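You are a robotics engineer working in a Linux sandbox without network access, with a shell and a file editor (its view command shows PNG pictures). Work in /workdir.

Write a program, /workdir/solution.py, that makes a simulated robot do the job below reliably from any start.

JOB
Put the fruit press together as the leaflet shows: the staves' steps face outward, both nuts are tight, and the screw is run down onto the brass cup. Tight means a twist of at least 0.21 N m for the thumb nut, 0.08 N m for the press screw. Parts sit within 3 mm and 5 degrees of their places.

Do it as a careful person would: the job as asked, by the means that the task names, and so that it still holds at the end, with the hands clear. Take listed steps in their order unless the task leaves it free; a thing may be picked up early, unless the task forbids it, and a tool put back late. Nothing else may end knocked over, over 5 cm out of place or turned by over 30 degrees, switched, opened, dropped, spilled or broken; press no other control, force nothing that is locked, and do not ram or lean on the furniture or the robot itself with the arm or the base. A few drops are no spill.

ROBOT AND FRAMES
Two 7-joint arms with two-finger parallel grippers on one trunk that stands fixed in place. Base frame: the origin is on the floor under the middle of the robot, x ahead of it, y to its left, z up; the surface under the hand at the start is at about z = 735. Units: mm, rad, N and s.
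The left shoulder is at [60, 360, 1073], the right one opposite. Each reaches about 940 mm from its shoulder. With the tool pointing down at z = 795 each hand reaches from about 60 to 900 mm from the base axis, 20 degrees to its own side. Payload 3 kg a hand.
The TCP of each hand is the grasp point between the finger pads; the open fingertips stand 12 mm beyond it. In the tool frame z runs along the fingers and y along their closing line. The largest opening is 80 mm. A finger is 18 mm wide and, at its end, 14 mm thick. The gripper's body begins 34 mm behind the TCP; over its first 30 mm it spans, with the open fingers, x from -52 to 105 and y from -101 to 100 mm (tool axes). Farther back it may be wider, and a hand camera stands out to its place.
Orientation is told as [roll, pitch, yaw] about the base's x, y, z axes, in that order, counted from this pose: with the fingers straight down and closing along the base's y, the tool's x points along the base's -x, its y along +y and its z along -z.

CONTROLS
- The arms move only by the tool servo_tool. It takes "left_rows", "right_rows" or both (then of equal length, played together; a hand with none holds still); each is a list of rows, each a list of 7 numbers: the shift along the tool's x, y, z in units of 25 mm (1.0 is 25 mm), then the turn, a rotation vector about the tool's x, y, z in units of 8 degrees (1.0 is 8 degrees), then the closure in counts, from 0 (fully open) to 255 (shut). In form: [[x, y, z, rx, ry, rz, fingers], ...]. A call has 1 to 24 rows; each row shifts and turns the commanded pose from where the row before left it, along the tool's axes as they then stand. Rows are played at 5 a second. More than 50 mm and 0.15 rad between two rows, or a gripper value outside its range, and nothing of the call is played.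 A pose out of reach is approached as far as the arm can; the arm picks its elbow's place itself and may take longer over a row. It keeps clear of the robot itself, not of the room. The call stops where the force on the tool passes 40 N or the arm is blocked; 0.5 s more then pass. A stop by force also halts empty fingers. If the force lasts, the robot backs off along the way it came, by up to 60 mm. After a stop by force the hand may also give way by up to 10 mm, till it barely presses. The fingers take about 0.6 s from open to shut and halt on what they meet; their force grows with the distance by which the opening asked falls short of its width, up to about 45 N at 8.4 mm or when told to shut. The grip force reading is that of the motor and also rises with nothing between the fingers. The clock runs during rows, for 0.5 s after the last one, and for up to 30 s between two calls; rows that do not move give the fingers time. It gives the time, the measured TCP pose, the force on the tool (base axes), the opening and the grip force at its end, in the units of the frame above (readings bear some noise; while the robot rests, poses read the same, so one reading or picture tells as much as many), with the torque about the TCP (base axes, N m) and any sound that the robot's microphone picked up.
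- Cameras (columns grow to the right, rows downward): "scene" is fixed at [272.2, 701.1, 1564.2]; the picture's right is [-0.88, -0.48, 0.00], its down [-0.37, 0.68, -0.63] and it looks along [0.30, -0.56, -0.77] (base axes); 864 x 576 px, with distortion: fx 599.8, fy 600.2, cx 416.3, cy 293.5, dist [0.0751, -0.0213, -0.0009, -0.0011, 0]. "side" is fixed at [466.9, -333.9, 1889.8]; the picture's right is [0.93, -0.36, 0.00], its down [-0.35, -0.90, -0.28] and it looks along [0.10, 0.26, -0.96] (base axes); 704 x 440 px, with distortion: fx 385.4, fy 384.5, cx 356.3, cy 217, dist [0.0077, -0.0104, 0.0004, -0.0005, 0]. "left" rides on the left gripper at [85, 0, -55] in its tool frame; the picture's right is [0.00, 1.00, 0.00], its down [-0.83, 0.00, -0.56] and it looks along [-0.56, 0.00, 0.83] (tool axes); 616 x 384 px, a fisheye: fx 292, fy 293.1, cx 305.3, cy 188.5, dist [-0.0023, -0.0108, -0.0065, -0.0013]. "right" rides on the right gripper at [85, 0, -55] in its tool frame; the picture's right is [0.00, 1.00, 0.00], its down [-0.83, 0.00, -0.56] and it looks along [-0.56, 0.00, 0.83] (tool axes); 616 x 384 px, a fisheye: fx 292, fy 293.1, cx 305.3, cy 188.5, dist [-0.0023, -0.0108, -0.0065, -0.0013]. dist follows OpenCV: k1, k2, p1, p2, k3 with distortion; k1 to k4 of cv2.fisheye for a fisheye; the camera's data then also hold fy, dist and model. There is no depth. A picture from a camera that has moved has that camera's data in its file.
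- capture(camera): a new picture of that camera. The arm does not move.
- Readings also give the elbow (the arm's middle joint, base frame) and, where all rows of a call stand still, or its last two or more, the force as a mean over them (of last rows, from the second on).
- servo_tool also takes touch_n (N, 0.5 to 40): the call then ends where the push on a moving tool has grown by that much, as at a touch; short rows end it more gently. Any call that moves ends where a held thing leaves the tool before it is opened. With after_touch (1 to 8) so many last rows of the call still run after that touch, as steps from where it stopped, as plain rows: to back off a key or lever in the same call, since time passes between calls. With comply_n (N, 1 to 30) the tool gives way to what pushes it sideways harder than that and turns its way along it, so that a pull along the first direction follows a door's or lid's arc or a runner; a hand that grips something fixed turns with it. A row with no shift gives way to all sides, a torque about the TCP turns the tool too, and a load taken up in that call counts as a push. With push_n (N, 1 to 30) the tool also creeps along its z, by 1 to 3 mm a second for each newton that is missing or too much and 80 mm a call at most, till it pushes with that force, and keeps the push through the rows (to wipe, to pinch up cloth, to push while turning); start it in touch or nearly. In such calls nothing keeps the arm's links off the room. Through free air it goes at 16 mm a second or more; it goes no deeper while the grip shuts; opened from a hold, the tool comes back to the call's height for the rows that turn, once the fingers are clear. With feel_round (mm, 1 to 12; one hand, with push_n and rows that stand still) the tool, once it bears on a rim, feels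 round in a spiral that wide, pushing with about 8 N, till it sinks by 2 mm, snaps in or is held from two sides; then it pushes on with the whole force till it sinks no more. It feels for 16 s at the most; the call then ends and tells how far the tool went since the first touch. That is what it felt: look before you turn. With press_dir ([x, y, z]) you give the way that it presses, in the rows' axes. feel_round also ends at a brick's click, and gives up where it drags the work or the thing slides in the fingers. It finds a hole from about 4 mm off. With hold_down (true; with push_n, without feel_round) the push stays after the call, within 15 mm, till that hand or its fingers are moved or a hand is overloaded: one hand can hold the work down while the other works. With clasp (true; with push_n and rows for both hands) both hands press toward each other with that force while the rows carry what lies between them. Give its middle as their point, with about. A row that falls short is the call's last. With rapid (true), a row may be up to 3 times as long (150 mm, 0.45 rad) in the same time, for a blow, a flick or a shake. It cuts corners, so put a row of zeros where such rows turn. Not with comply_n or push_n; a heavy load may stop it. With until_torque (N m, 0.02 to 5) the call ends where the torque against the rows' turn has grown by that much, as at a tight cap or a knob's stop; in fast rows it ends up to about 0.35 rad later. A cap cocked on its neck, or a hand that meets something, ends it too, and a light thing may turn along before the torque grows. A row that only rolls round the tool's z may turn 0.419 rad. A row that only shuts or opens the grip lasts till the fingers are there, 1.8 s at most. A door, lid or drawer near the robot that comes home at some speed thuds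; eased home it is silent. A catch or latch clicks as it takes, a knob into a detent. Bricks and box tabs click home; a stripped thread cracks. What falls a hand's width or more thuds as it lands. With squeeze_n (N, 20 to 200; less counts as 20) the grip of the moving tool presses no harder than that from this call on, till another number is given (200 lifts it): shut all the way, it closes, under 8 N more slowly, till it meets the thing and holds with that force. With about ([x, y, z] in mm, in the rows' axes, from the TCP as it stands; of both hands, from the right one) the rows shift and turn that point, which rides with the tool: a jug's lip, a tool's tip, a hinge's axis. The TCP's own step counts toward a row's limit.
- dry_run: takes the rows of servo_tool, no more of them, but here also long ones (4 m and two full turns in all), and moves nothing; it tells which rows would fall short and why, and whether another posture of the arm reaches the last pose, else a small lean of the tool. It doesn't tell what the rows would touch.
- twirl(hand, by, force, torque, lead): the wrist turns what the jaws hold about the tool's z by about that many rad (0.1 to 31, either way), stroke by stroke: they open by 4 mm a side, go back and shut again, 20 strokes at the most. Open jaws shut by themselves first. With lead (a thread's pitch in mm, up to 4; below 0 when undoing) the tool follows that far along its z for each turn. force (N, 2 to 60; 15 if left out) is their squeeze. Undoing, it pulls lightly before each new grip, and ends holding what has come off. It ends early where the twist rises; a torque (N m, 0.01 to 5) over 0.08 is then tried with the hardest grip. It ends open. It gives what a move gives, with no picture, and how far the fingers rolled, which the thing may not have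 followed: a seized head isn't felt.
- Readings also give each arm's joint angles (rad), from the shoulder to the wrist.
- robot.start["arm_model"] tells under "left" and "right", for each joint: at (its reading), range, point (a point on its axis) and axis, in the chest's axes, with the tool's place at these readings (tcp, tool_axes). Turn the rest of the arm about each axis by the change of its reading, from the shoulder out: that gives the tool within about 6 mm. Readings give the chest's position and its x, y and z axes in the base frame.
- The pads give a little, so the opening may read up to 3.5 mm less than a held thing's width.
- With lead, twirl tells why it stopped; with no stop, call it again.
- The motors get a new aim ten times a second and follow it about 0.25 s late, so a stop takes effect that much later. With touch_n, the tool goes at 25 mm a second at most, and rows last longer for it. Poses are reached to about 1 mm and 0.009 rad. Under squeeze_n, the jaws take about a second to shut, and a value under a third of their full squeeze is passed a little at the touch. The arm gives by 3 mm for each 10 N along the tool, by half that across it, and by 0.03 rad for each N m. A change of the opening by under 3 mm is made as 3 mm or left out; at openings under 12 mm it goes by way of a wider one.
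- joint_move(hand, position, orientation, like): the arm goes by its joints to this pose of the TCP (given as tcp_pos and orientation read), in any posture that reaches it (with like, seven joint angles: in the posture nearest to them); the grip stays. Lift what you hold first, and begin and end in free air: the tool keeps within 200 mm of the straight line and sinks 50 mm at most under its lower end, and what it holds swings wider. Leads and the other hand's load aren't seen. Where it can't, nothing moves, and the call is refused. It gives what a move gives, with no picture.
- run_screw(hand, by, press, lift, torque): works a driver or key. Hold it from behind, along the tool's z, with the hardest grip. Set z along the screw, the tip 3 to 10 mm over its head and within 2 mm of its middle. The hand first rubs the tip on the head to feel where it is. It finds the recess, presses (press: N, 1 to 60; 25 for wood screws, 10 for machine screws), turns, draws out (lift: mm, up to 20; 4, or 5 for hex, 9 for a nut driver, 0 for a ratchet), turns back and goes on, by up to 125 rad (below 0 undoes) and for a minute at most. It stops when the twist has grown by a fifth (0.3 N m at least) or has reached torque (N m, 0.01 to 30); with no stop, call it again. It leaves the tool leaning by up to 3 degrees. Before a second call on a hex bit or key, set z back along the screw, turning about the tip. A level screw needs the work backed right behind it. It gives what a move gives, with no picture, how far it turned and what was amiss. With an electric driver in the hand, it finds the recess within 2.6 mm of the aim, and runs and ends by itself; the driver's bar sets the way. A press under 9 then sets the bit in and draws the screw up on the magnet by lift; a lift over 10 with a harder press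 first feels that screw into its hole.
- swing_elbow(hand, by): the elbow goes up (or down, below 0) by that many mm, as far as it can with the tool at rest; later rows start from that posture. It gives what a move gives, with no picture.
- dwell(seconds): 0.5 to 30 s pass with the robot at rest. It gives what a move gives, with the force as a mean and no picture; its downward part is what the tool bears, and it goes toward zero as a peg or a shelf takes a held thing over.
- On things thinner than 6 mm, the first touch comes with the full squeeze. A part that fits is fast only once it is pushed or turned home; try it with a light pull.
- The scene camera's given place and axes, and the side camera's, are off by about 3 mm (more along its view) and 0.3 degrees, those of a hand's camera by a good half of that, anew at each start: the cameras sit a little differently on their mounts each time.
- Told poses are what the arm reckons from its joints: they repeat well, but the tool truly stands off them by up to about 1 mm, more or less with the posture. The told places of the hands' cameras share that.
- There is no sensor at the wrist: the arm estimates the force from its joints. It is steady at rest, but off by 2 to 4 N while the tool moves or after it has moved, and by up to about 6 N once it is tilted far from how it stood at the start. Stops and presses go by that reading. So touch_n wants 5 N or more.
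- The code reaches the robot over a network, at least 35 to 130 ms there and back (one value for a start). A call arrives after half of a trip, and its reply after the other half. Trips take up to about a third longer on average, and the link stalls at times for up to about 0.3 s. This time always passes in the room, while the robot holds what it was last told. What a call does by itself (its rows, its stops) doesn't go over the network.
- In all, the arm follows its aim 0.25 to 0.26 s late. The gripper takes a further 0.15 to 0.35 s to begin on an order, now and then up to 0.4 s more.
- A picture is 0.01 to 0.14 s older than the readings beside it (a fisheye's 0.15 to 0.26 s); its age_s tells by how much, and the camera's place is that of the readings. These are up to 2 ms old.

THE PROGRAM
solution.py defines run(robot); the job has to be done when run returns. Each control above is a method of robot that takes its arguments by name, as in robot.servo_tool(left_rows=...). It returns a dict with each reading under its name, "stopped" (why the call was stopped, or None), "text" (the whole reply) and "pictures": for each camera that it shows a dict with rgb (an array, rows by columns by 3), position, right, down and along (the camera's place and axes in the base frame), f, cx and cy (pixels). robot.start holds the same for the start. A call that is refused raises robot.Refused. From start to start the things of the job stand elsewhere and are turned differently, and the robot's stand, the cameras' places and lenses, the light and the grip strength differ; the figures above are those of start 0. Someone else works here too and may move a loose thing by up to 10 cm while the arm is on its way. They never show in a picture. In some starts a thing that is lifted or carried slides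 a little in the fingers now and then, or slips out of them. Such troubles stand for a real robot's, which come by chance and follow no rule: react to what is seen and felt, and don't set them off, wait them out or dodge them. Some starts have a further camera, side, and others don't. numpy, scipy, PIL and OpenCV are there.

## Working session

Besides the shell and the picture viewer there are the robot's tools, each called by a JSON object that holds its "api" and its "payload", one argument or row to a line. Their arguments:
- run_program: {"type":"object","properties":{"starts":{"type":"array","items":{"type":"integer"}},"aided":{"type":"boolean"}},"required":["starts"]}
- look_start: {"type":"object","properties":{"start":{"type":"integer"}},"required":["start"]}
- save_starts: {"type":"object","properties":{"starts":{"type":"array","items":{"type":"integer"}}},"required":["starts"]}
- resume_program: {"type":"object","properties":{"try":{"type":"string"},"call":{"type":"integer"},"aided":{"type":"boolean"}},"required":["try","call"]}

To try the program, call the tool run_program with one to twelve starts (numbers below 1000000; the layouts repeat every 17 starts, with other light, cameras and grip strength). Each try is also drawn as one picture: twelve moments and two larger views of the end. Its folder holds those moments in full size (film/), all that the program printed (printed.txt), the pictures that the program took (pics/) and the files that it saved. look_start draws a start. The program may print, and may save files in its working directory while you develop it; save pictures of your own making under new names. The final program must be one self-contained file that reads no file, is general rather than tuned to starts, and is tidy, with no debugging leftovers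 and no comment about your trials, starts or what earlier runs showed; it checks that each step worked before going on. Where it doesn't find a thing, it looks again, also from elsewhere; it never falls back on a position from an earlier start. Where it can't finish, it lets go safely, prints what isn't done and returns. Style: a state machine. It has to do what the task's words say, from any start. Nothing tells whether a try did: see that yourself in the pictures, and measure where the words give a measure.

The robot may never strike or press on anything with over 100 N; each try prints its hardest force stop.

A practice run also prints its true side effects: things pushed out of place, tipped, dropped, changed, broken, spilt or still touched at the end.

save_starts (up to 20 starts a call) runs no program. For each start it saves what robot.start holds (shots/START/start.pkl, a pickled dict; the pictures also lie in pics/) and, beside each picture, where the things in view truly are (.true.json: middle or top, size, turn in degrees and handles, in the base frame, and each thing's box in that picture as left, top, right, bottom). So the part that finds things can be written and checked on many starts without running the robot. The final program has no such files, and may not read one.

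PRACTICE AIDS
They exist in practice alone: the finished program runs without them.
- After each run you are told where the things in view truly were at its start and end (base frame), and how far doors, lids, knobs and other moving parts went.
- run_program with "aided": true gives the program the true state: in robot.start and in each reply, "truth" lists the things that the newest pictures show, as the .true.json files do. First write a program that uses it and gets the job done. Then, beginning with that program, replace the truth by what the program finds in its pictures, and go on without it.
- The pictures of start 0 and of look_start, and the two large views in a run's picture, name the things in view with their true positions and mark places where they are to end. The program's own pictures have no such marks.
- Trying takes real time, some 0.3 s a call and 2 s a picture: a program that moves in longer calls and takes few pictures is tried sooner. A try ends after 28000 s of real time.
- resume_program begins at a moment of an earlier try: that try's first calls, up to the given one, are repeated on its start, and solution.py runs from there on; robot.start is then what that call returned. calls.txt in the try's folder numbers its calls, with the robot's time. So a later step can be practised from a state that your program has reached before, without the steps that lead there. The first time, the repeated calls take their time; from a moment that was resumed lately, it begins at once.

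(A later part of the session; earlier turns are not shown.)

View /workdir/out/a.png

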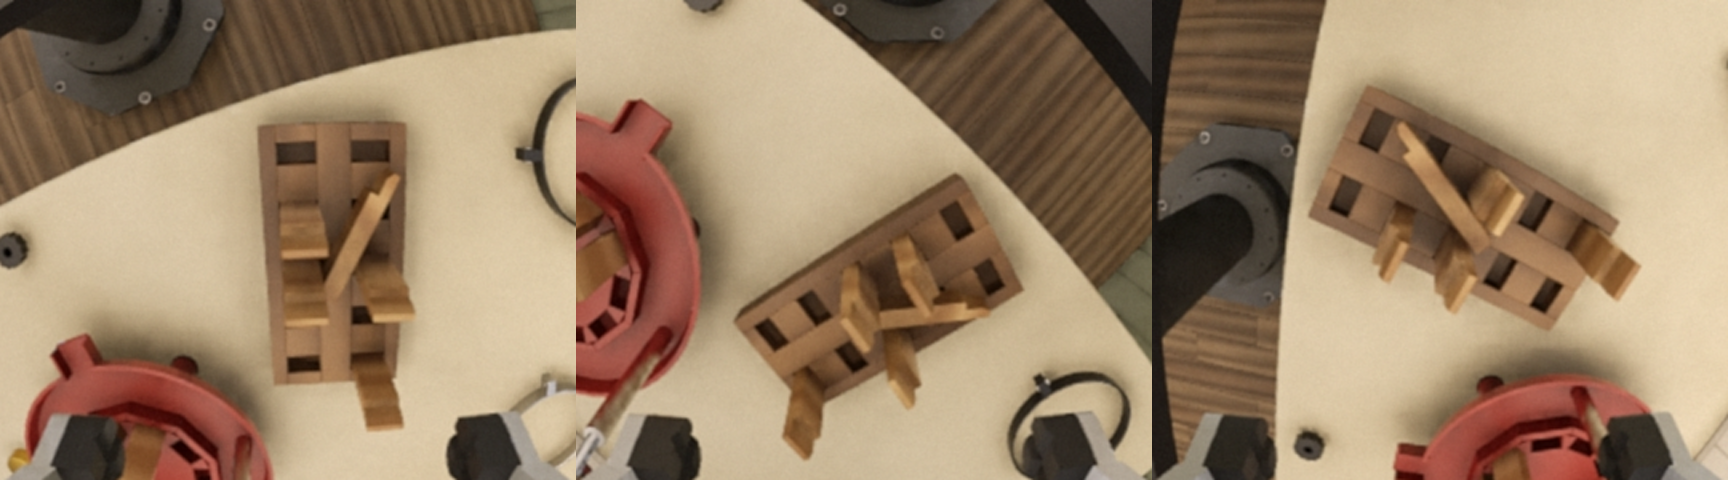

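```bash
cd /workdir; ls; wc -l src/*; cat build.sh; cat src/1_geometry.py src/2_shapes.py
```

```text
build.sh
dev
log.txt
out
pics
runs
shots
solution.py
src
start0
  223 src/1_geometry.py
  105 src/2_shapes.py
  209 src/3_vision.py
  131 src/4_survey.py
  284 src/5_arms.py
  137 src/6_plans.py
  491 src/7_machine.py
 1580 total
#!/bin/bash
cd /workdir && cat src/[0-9]_*.py > dev/sol.py && if [ -n "$1" ]; then cat dev/sol.py $2 > solution.py; fi
"""Put the fruit press together.

The hand cameras survey the table and are calibrated on the press base. A state
machine then fetches the parts in the leaflet's order, measures each one before
the grasp and again in the fingers, sets it in its place by touch and checks
it. Last it tightens the nuts and runs the screw down onto the cup.

Lengths are in mm, angles in degrees, poses are 4 x 4 matrices.
"""
import itertools
import math
from collections import Counter
from dataclasses import dataclass, field, replace
from enum import Enum, auto

import cv2
import numpy as np
from scipy.optimize import linear_sum_assignment
from scipy.spatial.transform import Rotation

TABLE = 735.0
UP = np.array([0.0, 0.0, 1.0])
FINGERS_DOWN = np.diag([-1.0, 1.0, -1.0, 1.0])
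inv = np.linalg.inv
norm = np.linalg.norm


# ---------------------------------------------------------------- geometry

def frame(x=0.0, y=0.0, z=0.0, yaw=0.0, pitch=0.0, roll=0.0):
    pose = np.eye(4)
    pose[:3, :3] = Rotation.from_euler("ZYX", [yaw, pitch, roll], degrees=True).as_matrix()
    pose[:3, 3] = x, y, z
    return pose


def hand_frame(x=0.0, y=0.0, z=0.0, yaw=0.0, tilt=0.0):
    """Tool pose with the fingers down; a positive tilt lifts the camera."""
    return frame(x, y, z, yaw, tilt) @ FINGERS_DOWN


def twist(six):
    """Pose of a shift and a rotation vector."""
    pose = np.eye(4)
    pose[:3, :3] = cv2.Rodrigues(np.radians(np.asarray(six[3:], float)))[0]
    pose[:3, 3] = six[:3]
    return pose


def untwist(pose):
    return np.r_[pose[:3, 3], np.degrees(Rotation.from_matrix(pose[:3, :3]).as_rotvec())]


def apply(pose, points):
    return points @ pose[:3, :3].T + pose[:3, 3]


def shifted(pose, by):
    pose = pose.copy()
    pose[:3, 3] += by
    return pose


def at_height(pose, z):
    return shifted(pose, (z - pose[2, 3]) * UP)


def heading(pose):
    """The turn about the vertical that is left once the lean is taken out."""
    return math.degrees(math.atan2(pose[1, 0] - pose[0, 1], pose[0, 0] + pose[1, 1]))


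def wrap(angle, period=360.0):
    return (angle + period / 2) % period - period / 2


def apart(a, b):
    """Level distance between two poses."""
    return norm(a[:2, 3] - b[:2, 3])


@dataclass
class Solid:
    """A box, or a rod along its own z that may have a bore."""
    pose: np.ndarray
    half: np.ndarray
    colour: str = ""
    round: bool = False
    bore: float = 0.0
    sharp: bool = True      # whether its edges are used for measuring

    def moved(self, pose):
        return Solid(pose @ self.pose, self.half, self.colour, self.round, self.bore, self.sharp)

    def distance(self, points):
        """Signed distance of the points from the surface."""
        p = np.abs((points - self.pose[:3, 3]) @ self.pose[:3, :3])
        if self.round:
            r = np.hypot(p[..., 0], p[..., 1])
            a = b = np.maximum(r - self.half[0], self.bore - r if self.bore else -np.inf)
            b = np.minimum(b, 0)
        else:
            a, b = p[..., 0] - self.half[0], p[..., 1] - self.half[1]
        c = p[..., 2] - self.half[2]
        outside = np.sqrt(sum(np.maximum(v, 0) ** 2 for v in (a, b, c)))
        return outside + np.minimum(np.maximum(np.maximum(a, b), c), 0)

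    def hides(self, points, eye, grow):
        """Whether the solid, grown by so much, lies between each point and the eye."""
        start = (points - self.pose[:3, 3]) @ self.pose[:3, :3]
        ray = (eye - points) @ self.pose[:3, :3]
        length = norm(ray, axis=1)
        ray = ray / length[:, None] + 1e-9
        half = self.half + grow
        a, b = (-half - start) / ray, (half - start) / ray
        enter = np.maximum(np.minimum(a, b).max(axis=1), 0)
        leave = np.minimum(np.maximum(a, b).min(axis=1), length)
        if not self.round:
            return leave - enter > 0.3
        level = (ray[:, :2] ** 2).sum(axis=1)
        nearest = -(start[:, :2] * ray[:, :2]).sum(axis=1) / level
        miss = ((start[:, :2] + nearest[:, None] * ray[:, :2]) ** 2).sum(axis=1)

        def chord(radius):
            span = np.sqrt(np.maximum(max(radius, 0) ** 2 - miss, 0) / level)
            return np.maximum(np.minimum(leave, nearest + span)
                              - np.maximum(enter, nearest - span), 0)

        return chord(half[0]) - (chord(self.bore - grow) if self.bore else 0) > 0.3

    def edges(self, eye):
        """Samples of the rims, corners and outline, as seen from the eye."""
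        x, y, z = self.half
        if self.round:
            rims = [circle(r, h) for r in (x, self.bore) if r for h in (-z, z)]
            ex, ey, _ = apply(inv(self.pose), eye)
            if math.hypot(ex, ey) > x:
                spread = math.acos(x / math.hypot(ex, ey))
                for angle in math.atan2(ey, ex) + np.array([-spread, spread]):
                    foot = x * math.cos(angle), x * math.sin(angle)
                    rims.append(line((*foot, -z), (*foot, z)))
            return move_edges(self.pose, np.vstack(rims))
        corners = list(itertools.product((-x, x), (-y, y), (-z, z)))
        return move_edges(self.pose, np.vstack([
            line(a, b) for a, b in itertools.combinations(corners, 2)
            if np.count_nonzero(np.subtract(a, b)) == 1]))


def box(x, y, z, colour="", at=np.eye(4), sharp=True):
    """A box between the pairs of bounds; a single number stands for a centred size."""
    bounds = np.array([(-v / 2, v / 2) if np.isscalar(v) else v for v in (x, y, z)], float)
    return Solid(at @ frame(*bounds.mean(axis=1)), np.ptp(bounds, axis=1) / 2, colour, sharp=sharp)


def rod(radius, z, colour="", at=np.eye(4), bore=0.0, sharp=True):
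    half = np.array([radius, radius, abs(z[1] - z[0]) / 2])
    return Solid(at @ frame(z=(z[0] + z[1]) / 2), half, colour, True, bore, sharp)


def surface(solids, pitch):
    """Points all over the solids, about so far apart."""
    points = []
    for solid in solids:
        axes = (np.linspace(-h, h, math.ceil(2 * h / pitch) + 1) for h in solid.half)
        grid = np.stack(np.meshgrid(*axes), axis=-1).reshape(-1, 3)
        grid = grid[(np.abs(grid) > solid.half - 1e-6).any(axis=1)]
        if solid.round:
            radius = norm(grid[:, :2], axis=1, keepdims=True) + 1e-9
            grid[:, :2] *= np.clip(radius, solid.bore, solid.half[0]) / radius
        points.append(apply(solid.pose, grid))
    return np.vstack(points)


# An edge sample is a point, a direction and a sign: +1 where the picture is
# brighter on the edge's left, -1 on its right, 0 where that is not known.

def line(a, b, sign=0, pitch=2.5):
    a, b = np.array(a, float), np.array(b, float)
    length = norm(b - a)
    count = int(np.clip(length / pitch, 2, 24))
    trim = min(0.3, 1.8 / length)
    along = np.linspace(trim, 1 - trim, count)[:, None]
    return np.hstack([a + along * (b - a), np.tile([*(b - a) / length, sign], (count, 1))])


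def outline(corners, sign=0, pitch=2.5):
    return np.vstack([line(a, b, sign, pitch) for a, b in zip(corners, corners[1:])])


def circle(radius, z, sign=0):
    angle = np.linspace(0, 2 * math.pi, int(np.clip(radius * 2.5, 16, 72)), endpoint=False)
    c, s, one = np.cos(angle), np.sin(angle), np.ones_like(angle)
    return np.stack([radius * c, radius * s, z * one, -s, c, 0 * one, sign * one], axis=1)


def move_edges(pose, edges):
    return np.hstack([apply(pose, edges[:, :3]), edges[:, 3:6] @ pose[:3, :3].T, edges[:, 6:]])


@dataclass
class Shape:
    """Solids and further edges, about an origin under the middle."""
    solids: list
    marks: np.ndarray = field(default_factory=lambda: np.zeros((0, 7)))
    period: float = 360.0       # the turn that leaves it alike; 0 for a round thing
    alone: bool = False         # whether bare table is to be seen all round it

    def moved(self, pose):
        return Shape([solid.moved(pose) for solid in self.solids], move_edges(pose, self.marks))


@dataclass(eq=False)
class Thing:
    """A shape at a pose: in the base frame, or in the tool's while it is held."""
    name: str
    shape: Shape
    pose: np.ndarray
    held: bool = False

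    def solids(self):
        return [solid.moved(self.pose) for solid in self.shape.solids]


# ---------------------------------------------------------------- the things

POST = 98.0             # from the base's axis, along its x; the spout points along its -y
RING = 56.0             # the pockets' distance from the axis
FLOOR = 63.0            # heights above the table: the basket's floor
SHOULDER = 172.0        # and the posts' shoulders
POCKETS = [frame(yaw=18 + 36 * k) @ frame(x=RING, z=45) for k in range(10)]
SLOTS = [frame(42 * i, 26 * j, 8) for i in range(-2, 3) for j in (-1, 1)]
LEVEL_X = frame(pitch=90)


def base_shape():
    solids = [rod(117.7, (45, 60.9), "red", bore=113.7, sharp=False),
              rod(116, (25, 45), "red", sharp=False),
              rod(70, (45, FLOOR), "red", sharp=False),
              box(36, (-138, -116), (38, 55), "red", sharp=False)]
    for x in (-POST, POST):
        solids += [rod(7.2, (45, SHOULDER), at=frame(x)), rod(3.9, (SHOULDER, 204), at=frame(x))]
    mouth = outline([(7.3 * a, 13.3 * b, FLOOR - 45)
                     for a, b in ((-1, -1), (1, -1), (1, 1), (-1, 1), (-1, -1))], -1, 4)
    marks = [move_edges(pocket, mouth) for pocket in POCKETS]
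    return Shape(solids, np.vstack([*marks, circle(117.7, 60.9), circle(113.7, 60.9)]))


def leaflet_shape():
    board = frame(pitch=30)
    drawings = [rod(radius, (-0.5, 0), "print", board @ frame(0, y, z) @ LEVEL_X, sharp=False)
                for y, z, radius in ((-125, 52, 31), (26, 50, 27), (151, 215, 20))]
    return Shape([box((0, 5), 420, (8, 307), at=board),
                  box((0, 165), 420, (0, 5), sharp=False),
                  box((50, 130), 280, (0, 85), sharp=False), *drawings])


def stave_shape():
    """The step faces +x; the tongue is chamfered on that side."""
    profile = [(-7, 82), (-7, 100), (-2, 100), (1, 94), (1, 82)]
    marks = [outline([(x, y, z) for x, z in profile]) for y in (-12.9, 12.9)]
    marks += [line((x, -13, z), (x, 13, z)) for x, z in profile[1:]]
    return Shape([box(13.8, 25.8, (0, 82), "wood"),
                  box((-7, 1), 25.8, (82, 94), "wood", sharp=False),
                  box((-7, -2), 25.8, (94, 100), "wood", sharp=False)], np.vstack(marks))


def hoop_shape(radius, colour):
    lugs = [box((radius, radius + 16), 9.8, (0, 16.3), colour, frame(yaw=a)) for a in (0, 180)]
    return Shape([rod(radius, (0, 16.3), colour, bore=radius - 2.4), *lugs], period=180, alone=True)


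def beam_shape():
    holes = [move_edges(frame(x), circle(4.7, 18, -1)) for x in (-POST, POST)]
    return Shape([box(227.4, 29.7, (0, 18), "red"), rod(13.45, (18, 26.1), "brass", bore=7.9)],
                 np.vstack(holes), period=180, alone=True)


def nut_shape():
    """A head with twelve ribs on a narrow collar."""
    angle = np.radians(np.arange(0, 360, 5))
    rim = (14.8 + 0.55 * np.cos(12 * angle))[:, None] * np.c_[np.cos(angle), np.sin(angle)]
    along = np.roll(rim, -1, axis=0) - np.roll(rim, 1, axis=0)
    along /= norm(along, axis=1)[:, None]
    rims = [np.c_[rim, np.full(len(rim), z), along, np.zeros((len(rim), 2))] for z in (5, 16.9)]
    return Shape([rod(14.5, (5, 16.9), "dark", sharp=False), rod(8, (0, 5), sharp=False)],
                 np.vstack([*rims, circle(4.6, 16.9, -1)]), period=30, alone=True)


def screw_shape():
    bar = frame(z=109) @ LEVEL_X
    return Shape([rod(5.6, (0, 99.3)), rod(11.7, (99.3, 117.8), "steel"), rod(4.2, (-27, 27), at=bar),
                  rod(7.5, (27, 44), "dark", bar), rod(7.5, (-44, -27), "dark", bar)], period=180)


SHAPES = {
    "base": base_shape(),
    "leaflet": leaflet_shape(),
    "rack": Shape([box(208, 103, (0, 25), "brown")], period=180),
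    "block": Shape([box(85, 85, (0, 50), "wood")], period=90),
    "stave": stave_shape(),
    "wide hoop": hoop_shape(68.3, "dark"),
    "narrow hoop": hoop_shape(62.2, "steel"),
    "plate": Shape([rod(46.3, (0, 10.5), "wood"), rod(13.9, (10.5, 70), "wood")], period=0,
                   alone=True),
    "cup": Shape([rod(17.8, (0, 17), "brass")], period=0, alone=True),
    "beam": beam_shape(),
    "nut": nut_shape(),
    "screw": screw_shape(),
}
FULL_RACK = Shape(SHAPES["rack"].solids + [box(13.8, 25.8, (17, 82), "wood", slot) for slot in SLOTS]
                  + [box(13.8, 25.8, (82, 100), "wood", slot, sharp=False) for slot in SLOTS],
                  period=180)


def finger_shape(opening):
    """The fingers in the tool frame, with the edges of their dark pads."""
    solids, marks = [], []
    for side in (1, -1):
        inner, front, back = (side * (opening / 2 + d) for d in (0, 9.35, 8.0))
        solids += [box(18, sorted((inner, inner + side * 14)), (-6, 9.5), sharp=False),
                   box(20, sorted((back, inner + side * 25)), (-36, -4), sharp=False)]
        marks += [outline([(8.84, inner + side, 9.3), (8.84, front, 9.3), (8.84, front, -6)],
                          side, 1.3),
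                  outline([(8.84, back, -6), (-7.9, back, -6), (-7.9, inner + side, -6)],
                          side, 1.3)]
    return Shape(solids, np.vstack(marks))
```

```bash
cd /workdir; cat src/3_vision.py src/4_survey.py
```

```text
# ---------------------------------------------------------------- pictures

CAMERA = frame(85, 0, -55, pitch=-34.2) @ frame(yaw=90)     # as built, in the tool frame


@dataclass(eq=False)
class Mount:
    """Where a hand's camera sits in the tool frame."""
    pose: np.ndarray


class View:
    """A picture of a hand's camera, with the tool's pose and opening."""

    def __init__(self, picture, pose, mount, opening):
        self.pose, self.mount = pose, mount
        self.fingers = Thing("fingers", finger_shape(opening), np.eye(4), held=True)
        self.focal = np.array([picture["f"], picture.get("fy", picture["f"])])
        self.centre = np.array([picture["cx"], picture["cy"]]) - 0.5
        self.lens = np.r_[np.asarray(picture["dist"], float)[3::-1], 1]
        self.image = cv2.GaussianBlur(picture["rgb"].astype(np.float32), (0, 0), 0.6)

    def to_camera(self, thing=None):
        """The pose that takes a thing's points, or the base frame's, to the camera's axes."""
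        if thing is None:
            return inv(self.pose @ self.mount.pose)
        return (inv(self.mount.pose) if thing.held else self.to_camera()) @ thing.pose

    def project(self, points):
        radius = np.hypot(points[..., 0], points[..., 1]) + 1e-9
        angle = np.arctan2(radius, points[..., 2])
        scale = angle * np.polyval(self.lens, np.minimum(angle, 1.2) ** 2) / radius
        return points[..., :2] * scale[..., None] * self.focal + self.centre

    def shows(self, pixels):
        """Whether the pixels lie in the lens's circle and above the gripper's body."""
        across, down = np.moveaxis((pixels - self.centre) / self.focal, -1, 0)
        return ((np.hypot(across, down) < 1.0) & (pixels[..., 1] > 3)
                & (down < 0.63 - 0.2 * across ** 2))

    def sample(self, pixels, image=None):
        return cv2.remap(self.image if image is None else image, pixels.astype(np.float32),
                         None, cv2.INTER_LINEAR, borderMode=cv2.BORDER_REPLICATE)


class Sighting:
    """The edges of a thing that one view should show, and the contrast across each."""
    STEP = 0.25

    def __init__(self, view, thing, others, slack):
        self.view, self.thing = view, thing
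        to_camera = view.to_camera(thing)
        eye = inv(to_camera)[:3, 3]
        edges = np.vstack([thing.shape.marks] + [
            solid.edges(eye) for solid in thing.shape.solids if solid.sharp])
        edges = move_edges(to_camera, edges)
        edges = edges[view.shows(view.project(edges[:, :3]))]
        for other in [] if thing is view.fingers else {thing, view.fingers, *others}:
            pose = view.to_camera(other)
            for solid in other.shape.solids:
                grow = -0.15 if other is thing else 1.0
                edges = edges[~solid.moved(pose).hides(edges[:, :3], np.zeros(3), grow)]
        pixels = view.project(edges[:, :3])
        along = view.project(edges[:, :3] + edges[:, 3:6]) - pixels
        per_mm = norm(along, axis=1)
        scale = view.focal[0] / norm(edges[:, :3], axis=1)
        keep = per_mm > 0.3 * scale
        self.points = apply(inv(to_camera), edges[keep, :3])
        self.pixels, along = pixels[keep], along[keep] / per_mm[keep, None]
        self.normals = along[:, ::-1] * [1, -1]
        if not keep.any():
            return
        self.middle = int((slack * scale.max() + 4) / self.STEP)
        offsets = np.arange(-self.middle - 3, self.middle + 4) * self.STEP
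        across = self.pixels[:, None] + self.normals[:, None] * offsets[:, None]
        profile = sum(view.sample(across + k * along[:, None]) for k in (-1, 0, 1)) / 3
        slope = profile[:, 6:] - profile[:, :-6]
        sign = edges[keep, 6:]
        self.contrast = np.where(sign, np.maximum(sign * slope[..., 0], 0),
                                 norm(slope, axis=2) / math.sqrt(3))

    def offsets(self):
        """How far each edge has moved across itself since the sighting was made, in pixels."""
        pixels = self.view.project(apply(self.view.to_camera(self.thing), self.points))
        return ((pixels - self.pixels) * self.normals).sum(axis=1)

    def slopes(self, body, axes):
        """Change of the offsets with each of the body's six moves that is named."""
        pose, before = body.pose, self.offsets()
        columns = []
        for step in np.eye(6)[axes] * 0.05:
            body.pose = pose @ twist(step)
            columns.append((self.offsets() - before) / 0.05)
        body.pose = pose
        return np.array(columns).T

    def peaks(self):
        c = self.contrast
        is_peak = (c[:, 1:-1] >= c[:, 2:]) & (c[:, 1:-1] > c[:, :-2])
        return np.pad(is_peak * np.clip((c[:, 1:-1] - 3) / 12, 0, 1), ((0, 0), (1, 1)))

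    def rating(self, blur):
        """For each edge and offset, how near a clear edge of the picture is."""
        span = np.arange(-int(2 * blur / self.STEP), int(2 * blur / self.STEP) + 1)
        peaks = np.pad(self.peaks(), ((0, 0), (len(span) // 2,) * 2))
        width = self.contrast.shape[1]
        return np.max([peaks[:, i:i + width] * math.exp(-(k * self.STEP / blur) ** 2)
                       for i, k in enumerate(span)], axis=0)

    def matches(self, reach):
        """Offset and strength of the picture's best edge near each of the model's."""
        grid = (np.arange(self.contrast.shape[1]) - self.middle) * self.STEP
        near = np.exp(-((grid - self.offsets()[:, None]) / reach) ** 2)
        peaks = self.peaks()
        best = np.argmax(peaks * near * self.contrast ** 0.3, axis=1)
        best = np.clip(best, 1, len(grid) - 2)
        rows = np.arange(len(best))
        a, b, c = (self.contrast[rows, best + k] for k in (-1, 0, 1))
        fine = np.clip(0.5 * (a - c) / np.minimum(a - 2 * b + c, -1e-6), -1, 1)
        return grid[best] + fine * self.STEP, peaks[rows, best] * (near[rows, best] > 0.1)


def sight(pairs, others, slack):
    sightings = [Sighting(view, thing, others, slack) for view, thing in pairs]
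    return [s for s in sightings if len(s.points) >= 6]


def search(sightings, body, spread):
    """Move the body, within the spread of its six moves, to where the edges match best."""
    spread = np.asarray(spread, float)
    axes = spread > 0
    slopes = [s.slopes(body, axes) for s in sightings]
    random = np.random.default_rng(0)
    best = np.zeros((1, axes.sum()))
    for share, blur, count in ((1, 2.5, 2500), (0.25, 1.6, 1200), (0.08, 1.0, 600)):
        tries = best[random.integers(len(best), size=count)]
        tries = np.vstack([best, tries + random.uniform(-share, share, tries.shape)])
        score = -0.02 * sum(len(s.points) for s in sightings) * (tries ** 2).mean(axis=1)
        for s, slope in zip(sightings, slopes):
            rating = s.rating(blur)
            index = np.rint((tries * spread[axes]) @ slope.T / s.STEP).astype(int) + s.middle
            index = np.clip(index, 0, rating.shape[1] - 1)
            score += rating[np.arange(len(rating)), index].sum(axis=1)
        best = tries[np.argsort(-score)[:12]]
    move = np.zeros(6)
    move[axes] = best[0] * spread[axes]
    body.pose = body.pose @ twist(move)


def adjust(sightings, priors):
    """Robust least squares on the edges. Priors: {body: (pose, its six uncertainties)}.

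    Returns the share of the edges that the pictures show where they should be.
    """
    axes = {body: np.asarray(sigma) > 0 for body, (_, sigma) in priors.items()}
    ends = np.cumsum([a.sum() for a in axes.values()])
    columns = {body: slice(end - axes[body].sum(), end) for body, end in zip(axes, ends)}
    stiffness = np.concatenate([np.asarray(sigma, float)[axes[body]] ** -2
                                for body, (_, sigma) in priors.items()])
    blocks = []
    for s in sightings:
        blocks.append(np.zeros((len(s.points), ends[-1])))
        for body in {s.thing, s.view, s.view.mount} & set(priors):
            blocks[-1][:, columns[body]] = s.slopes(body, axes[body])
    jacobian = np.vstack(blocks)
    for reach in (2.5, 1.8, 1.3, 1.0, 1.0):
        found, strength = np.hstack([s.matches(reach) for s in sightings])
        error = np.concatenate([s.offsets() for s in sightings]) - found
        drift = np.concatenate([untwist(inv(pose) @ body.pose)[axes[body]]
                                for body, (pose, _) in priors.items()])
        step = np.zeros(ends[-1])
        for _ in range(4):
            weight = strength / (1 + ((error + jacobian @ step) / (0.4 * reach)) ** 2) / 0.7 ** 2
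            step = -np.linalg.solve((jacobian.T * weight) @ jacobian + np.diag(stiffness),
                                    jacobian.T @ (weight * error) + stiffness * drift)
        for body in priors:
            move = np.zeros(6)
            move[axes[body]] = step[columns[body]]
            body.pose = body.pose @ twist(move)
    return float(np.mean(strength * np.exp(-(error + jacobian @ step) ** 2)))


def measure(thing, views, spread, others=(), sigma=None):
    """Fit the thing's pose to the views; returns how well it matches, 0 to 1."""
    spread = np.asarray(spread, float)
    pairs = [(view, thing) for view in views]
    prior = thing.pose, spread if sigma is None else sigma
    size = max(norm(s.pose[:3, 3]) + norm(s.half) for s in thing.shape.solids)
    sightings = sight(pairs, others, norm(spread[:3]) + math.radians(spread[3:].max()) * size)
    if sightings:
        search(sightings, thing, spread)
        sightings = sight(pairs, others, 2)
    return adjust(sightings, {thing: prior}) if sightings else 0.0


def calibrate(mount, views, base=None):
    """Fit the camera's mount to the finger pads in its views, and to the base if given."""
    pairs = [(view, view.fingers) for view in views]
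    priors = {mount: (CAMERA, (2, 2, 2.5, 0.15, 0.15, 0.15))}
    if base is None:
        search(sight(pairs, [], 8), mount, (6, 6, 7, 0, 0, 0))
    else:
        measure(base, views, (4, 4, 4, 0, 0, 3))
        pairs += [(view, base) for view in views]
        priors[base] = base.pose, (9, 9, 9, 0, 0, 9)
        priors.update({view: (view.pose, (0.3, 0.3, 0.3, 0.06, 0.06, 0.06)) for view in views})
    return [adjust(sight(pairs, [], 2), priors) for _ in range(2)][-1]


# ---------------------------------------------------------------- finding things

# Mean and spread of log(red / green), log(green / blue) and log(green), less the table's.
COLOURS = {
    "table": ((0.0, 0.0, -0.03), (0.035, 0.06, 0.25)),
    "red": ((0.53, -0.05, -0.75), (0.2, 0.1, 0.5)),
    "print": ((0.6, 0.0, -1.4), (0.35, 0.3, 0.55)),
    "brass": ((0.08, 0.52, 0.03), (0.09, 0.28, 0.3)),
    "wood": ((0.14, 0.19, -0.22), (0.07, 0.09, 0.25)),
    "brown": ((0.19, 0.19, -0.8), (0.08, 0.16, 0.33)),
    "dark": ((0.0, 0.0, -1.15), (0.09, 0.18, 0.6)),
    "steel": ((-0.02, -0.12, -0.15), (0.045, 0.07, 0.5)),
}


class Chart:
    """Maps of the materials at given heights above the table, fused from several views."""
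    CELL = 2.5

    def __init__(self, views, xs=(230, 1120), ys=(-720, 720)):
        grid = np.meshgrid(np.arange(*xs, self.CELL), np.arange(*ys, self.CELL), indexing="ij")
        self.ground = np.stack([*grid, np.full_like(grid[0], TABLE)], axis=-1)
        self.views = views
        self.tones = [self.tones_of(view) for view in views]
        self.levels = {}

    def tones_of(self, view):
        """The picture's tones less the table's, and where it is not taken up by the hand."""
        red, green, blue = np.moveaxis(np.log(view.image + 4), -1, 0)
        tones = np.dstack([red - green, green - blue, green])
        hand = np.zeros(green.shape, np.uint8)
        for solid in view.fingers.shape.solids:
            corners = apply(solid.pose, solid.half * list(itertools.product((-1, 1), repeat=3)))
            hull = view.project(apply(view.to_camera(view.fingers), corners)).astype(np.int32)
            cv2.fillConvexPoly(hand, cv2.convexHull(hull), 1)
        free = view.shows(np.moveaxis(np.indices(green.shape)[::-1], 0, -1))
        free = (free & (cv2.dilate(hand, np.ones((11, 11), np.uint8)) == 0)).astype(np.float32)
        x, y = np.mgrid[330:1000:8, -620:620:8]
        pixels = view.project(apply(view.to_camera(), np.dstack([x, y, 0 * x + TABLE])))
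        seen = view.sample(pixels, tones)[view.sample(pixels, free) > 0.9]
        seen = seen[seen[:, 2] >= np.percentile(seen[:, 2], 40)] if len(seen) else np.zeros((1, 3))
        table = np.median(seen, axis=0)
        for _ in range(8):
            weight = np.exp(-(((seen - table) / (0.03, 0.04, 0.15)) ** 2).sum(axis=1)) + 1e-9
            table = weight @ seen / weight.sum()
        return np.dstack([tones - table, free]).astype(np.float32)

    def layer(self, colour, height):
        """How much each cell at that height looks like the material."""
        if height not in self.levels:
            level = []
            for view, tones in zip(self.views, self.tones):
                points = apply(view.to_camera(), self.ground + height * UP).astype(np.float32)
                drop = (view.pose @ view.mount.pose)[2, 3] - TABLE - height
                seen = view.sample(view.project(points), tones)
                steep = max(drop, 0) / norm(points, axis=-1)
                level.append((seen[..., :3].astype(np.float16),
                              (seen[..., 3] * steep ** 8).astype(np.float32)))
            self.levels = {height: level}
        mean, spread = np.array(COLOURS[colour], np.float32)
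        alike = sum(weight * np.exp(-(((seen - mean) / spread) ** 2).sum(axis=-1) / 2)
                    for seen, weight in self.levels[height])
        return alike / (sum(weight for _, weight in self.levels[height]) + 1e-3)

    def templates(self, shape):
        """For each material and height, the shape's top faces against their surroundings."""
        reach = max(norm(s.pose[:2, 3]) + norm(s.half) for s in shape.solids if s.colour) + 14
        axis = np.arange(-int(reach / self.CELL), int(reach / self.CELL) + 1) * self.CELL
        x, y = np.meshgrid(axis, axis, indexing="ij")
        faces = []
        for solid in shape.solids:
            if solid.colour:
                top = solid.pose[2, 3] + (solid.half[2] if solid.pose[2, 2] > 0.99 else 0)
                gap = solid.distance(np.dstack([x, y, 0 * x + top - 0.01]))
                if solid.colour == "print":
                    gap = np.hypot((x - solid.pose[0, 3]) * 2, y - solid.pose[1, 3]) - solid.half[0]
                faces.append((solid.colour, round(top), gap))
        templates = {}
        for colour, top in sorted({face[:2] for face in faces}, key=lambda face: face[::-1]):
            own = np.min([g for c, t, g in faces if (c, t) == (colour, top)], axis=0)
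            alike = np.min([g for c, t, g in faces if c == colour], axis=0)
            higher = np.min([g for c, t, g in faces if t > top] + [0 * x + 9], axis=0)
            inside = np.clip(1 - own / 1.2, 0, 1) * (higher > 0.5)
            around = (own < 12) & (alike > 4)
            templates[colour, top] = inside / inside.sum() - around / max(around.sum(), 1)
        if shape.alone:
            gap = np.min([g for _, _, g in faces], axis=0)
            around = (gap > 6) & (gap < 14)
            templates["table", 0] = 0.5 * around / around.sum()
        return templates

    def peaks(self, shape, taken=(), count=1, turns=None):
        """The best (score, pose) pairs for the shape standing on the table, clear of the taken."""
        templates = self.templates(shape)
        layers = [self.layer(*key) for key in templates]
        size = len(next(iter(templates.values())))
        if turns is None:
            turns = np.arange(0, shape.period, 330 / size) if shape.period > 30 else [0]
        best = np.full(self.ground.shape[:2], -1.0, np.float32)
        best_turn = np.zeros_like(best)
        for turn in turns:
            spin = cv2.getRotationMatrix2D(((size - 1) / 2,) * 2, turn, 1)
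            score = sum(cv2.filter2D(layer, -1, cv2.warpAffine(template, spin, (size, size)),
                                     borderType=cv2.BORDER_CONSTANT)
                        for layer, template in zip(layers, templates.values())) / len(layers)
            best_turn[score > best] = turn
            best = np.maximum(best, score)
        for thing in taken:
            for solid in thing.solids():
                level = self.ground + (solid.pose[2, 3] - TABLE) * UP
                best[solid.distance(level) < 10] = -1
        found = []
        for _ in range(count):
            cell = np.unravel_index(np.argmax(best), best.shape)
            found.append((float(best[cell]), frame(*self.ground[cell], best_turn[cell])))
            best[norm(self.ground - self.ground[cell], axis=-1) < 26] = -1
        return found

    def find(self, name, taken, count=1, shape=None, turns=None):
        """Up to so many things of that name whose colours and edges the views bear out."""
        shape = shape or SHAPES[name]
        rated = []
        for score, pose in self.peaks(shape, taken, count + 2, turns):
            if score > 0.15 and (len(rated) < count or score > 0.7 * rated[count - 1][1]):
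                thing = Thing(name, shape, pose)
                match = measure(thing, self.views, (6, 6, 0, 0, 0, min(shape.period, 6)), taken)
                rated.append((score * match, score, thing))
        rated.sort(key=lambda entry: -entry[0])
        return [thing for rating, _, thing in rated[:count] if rating > 0.08]
```

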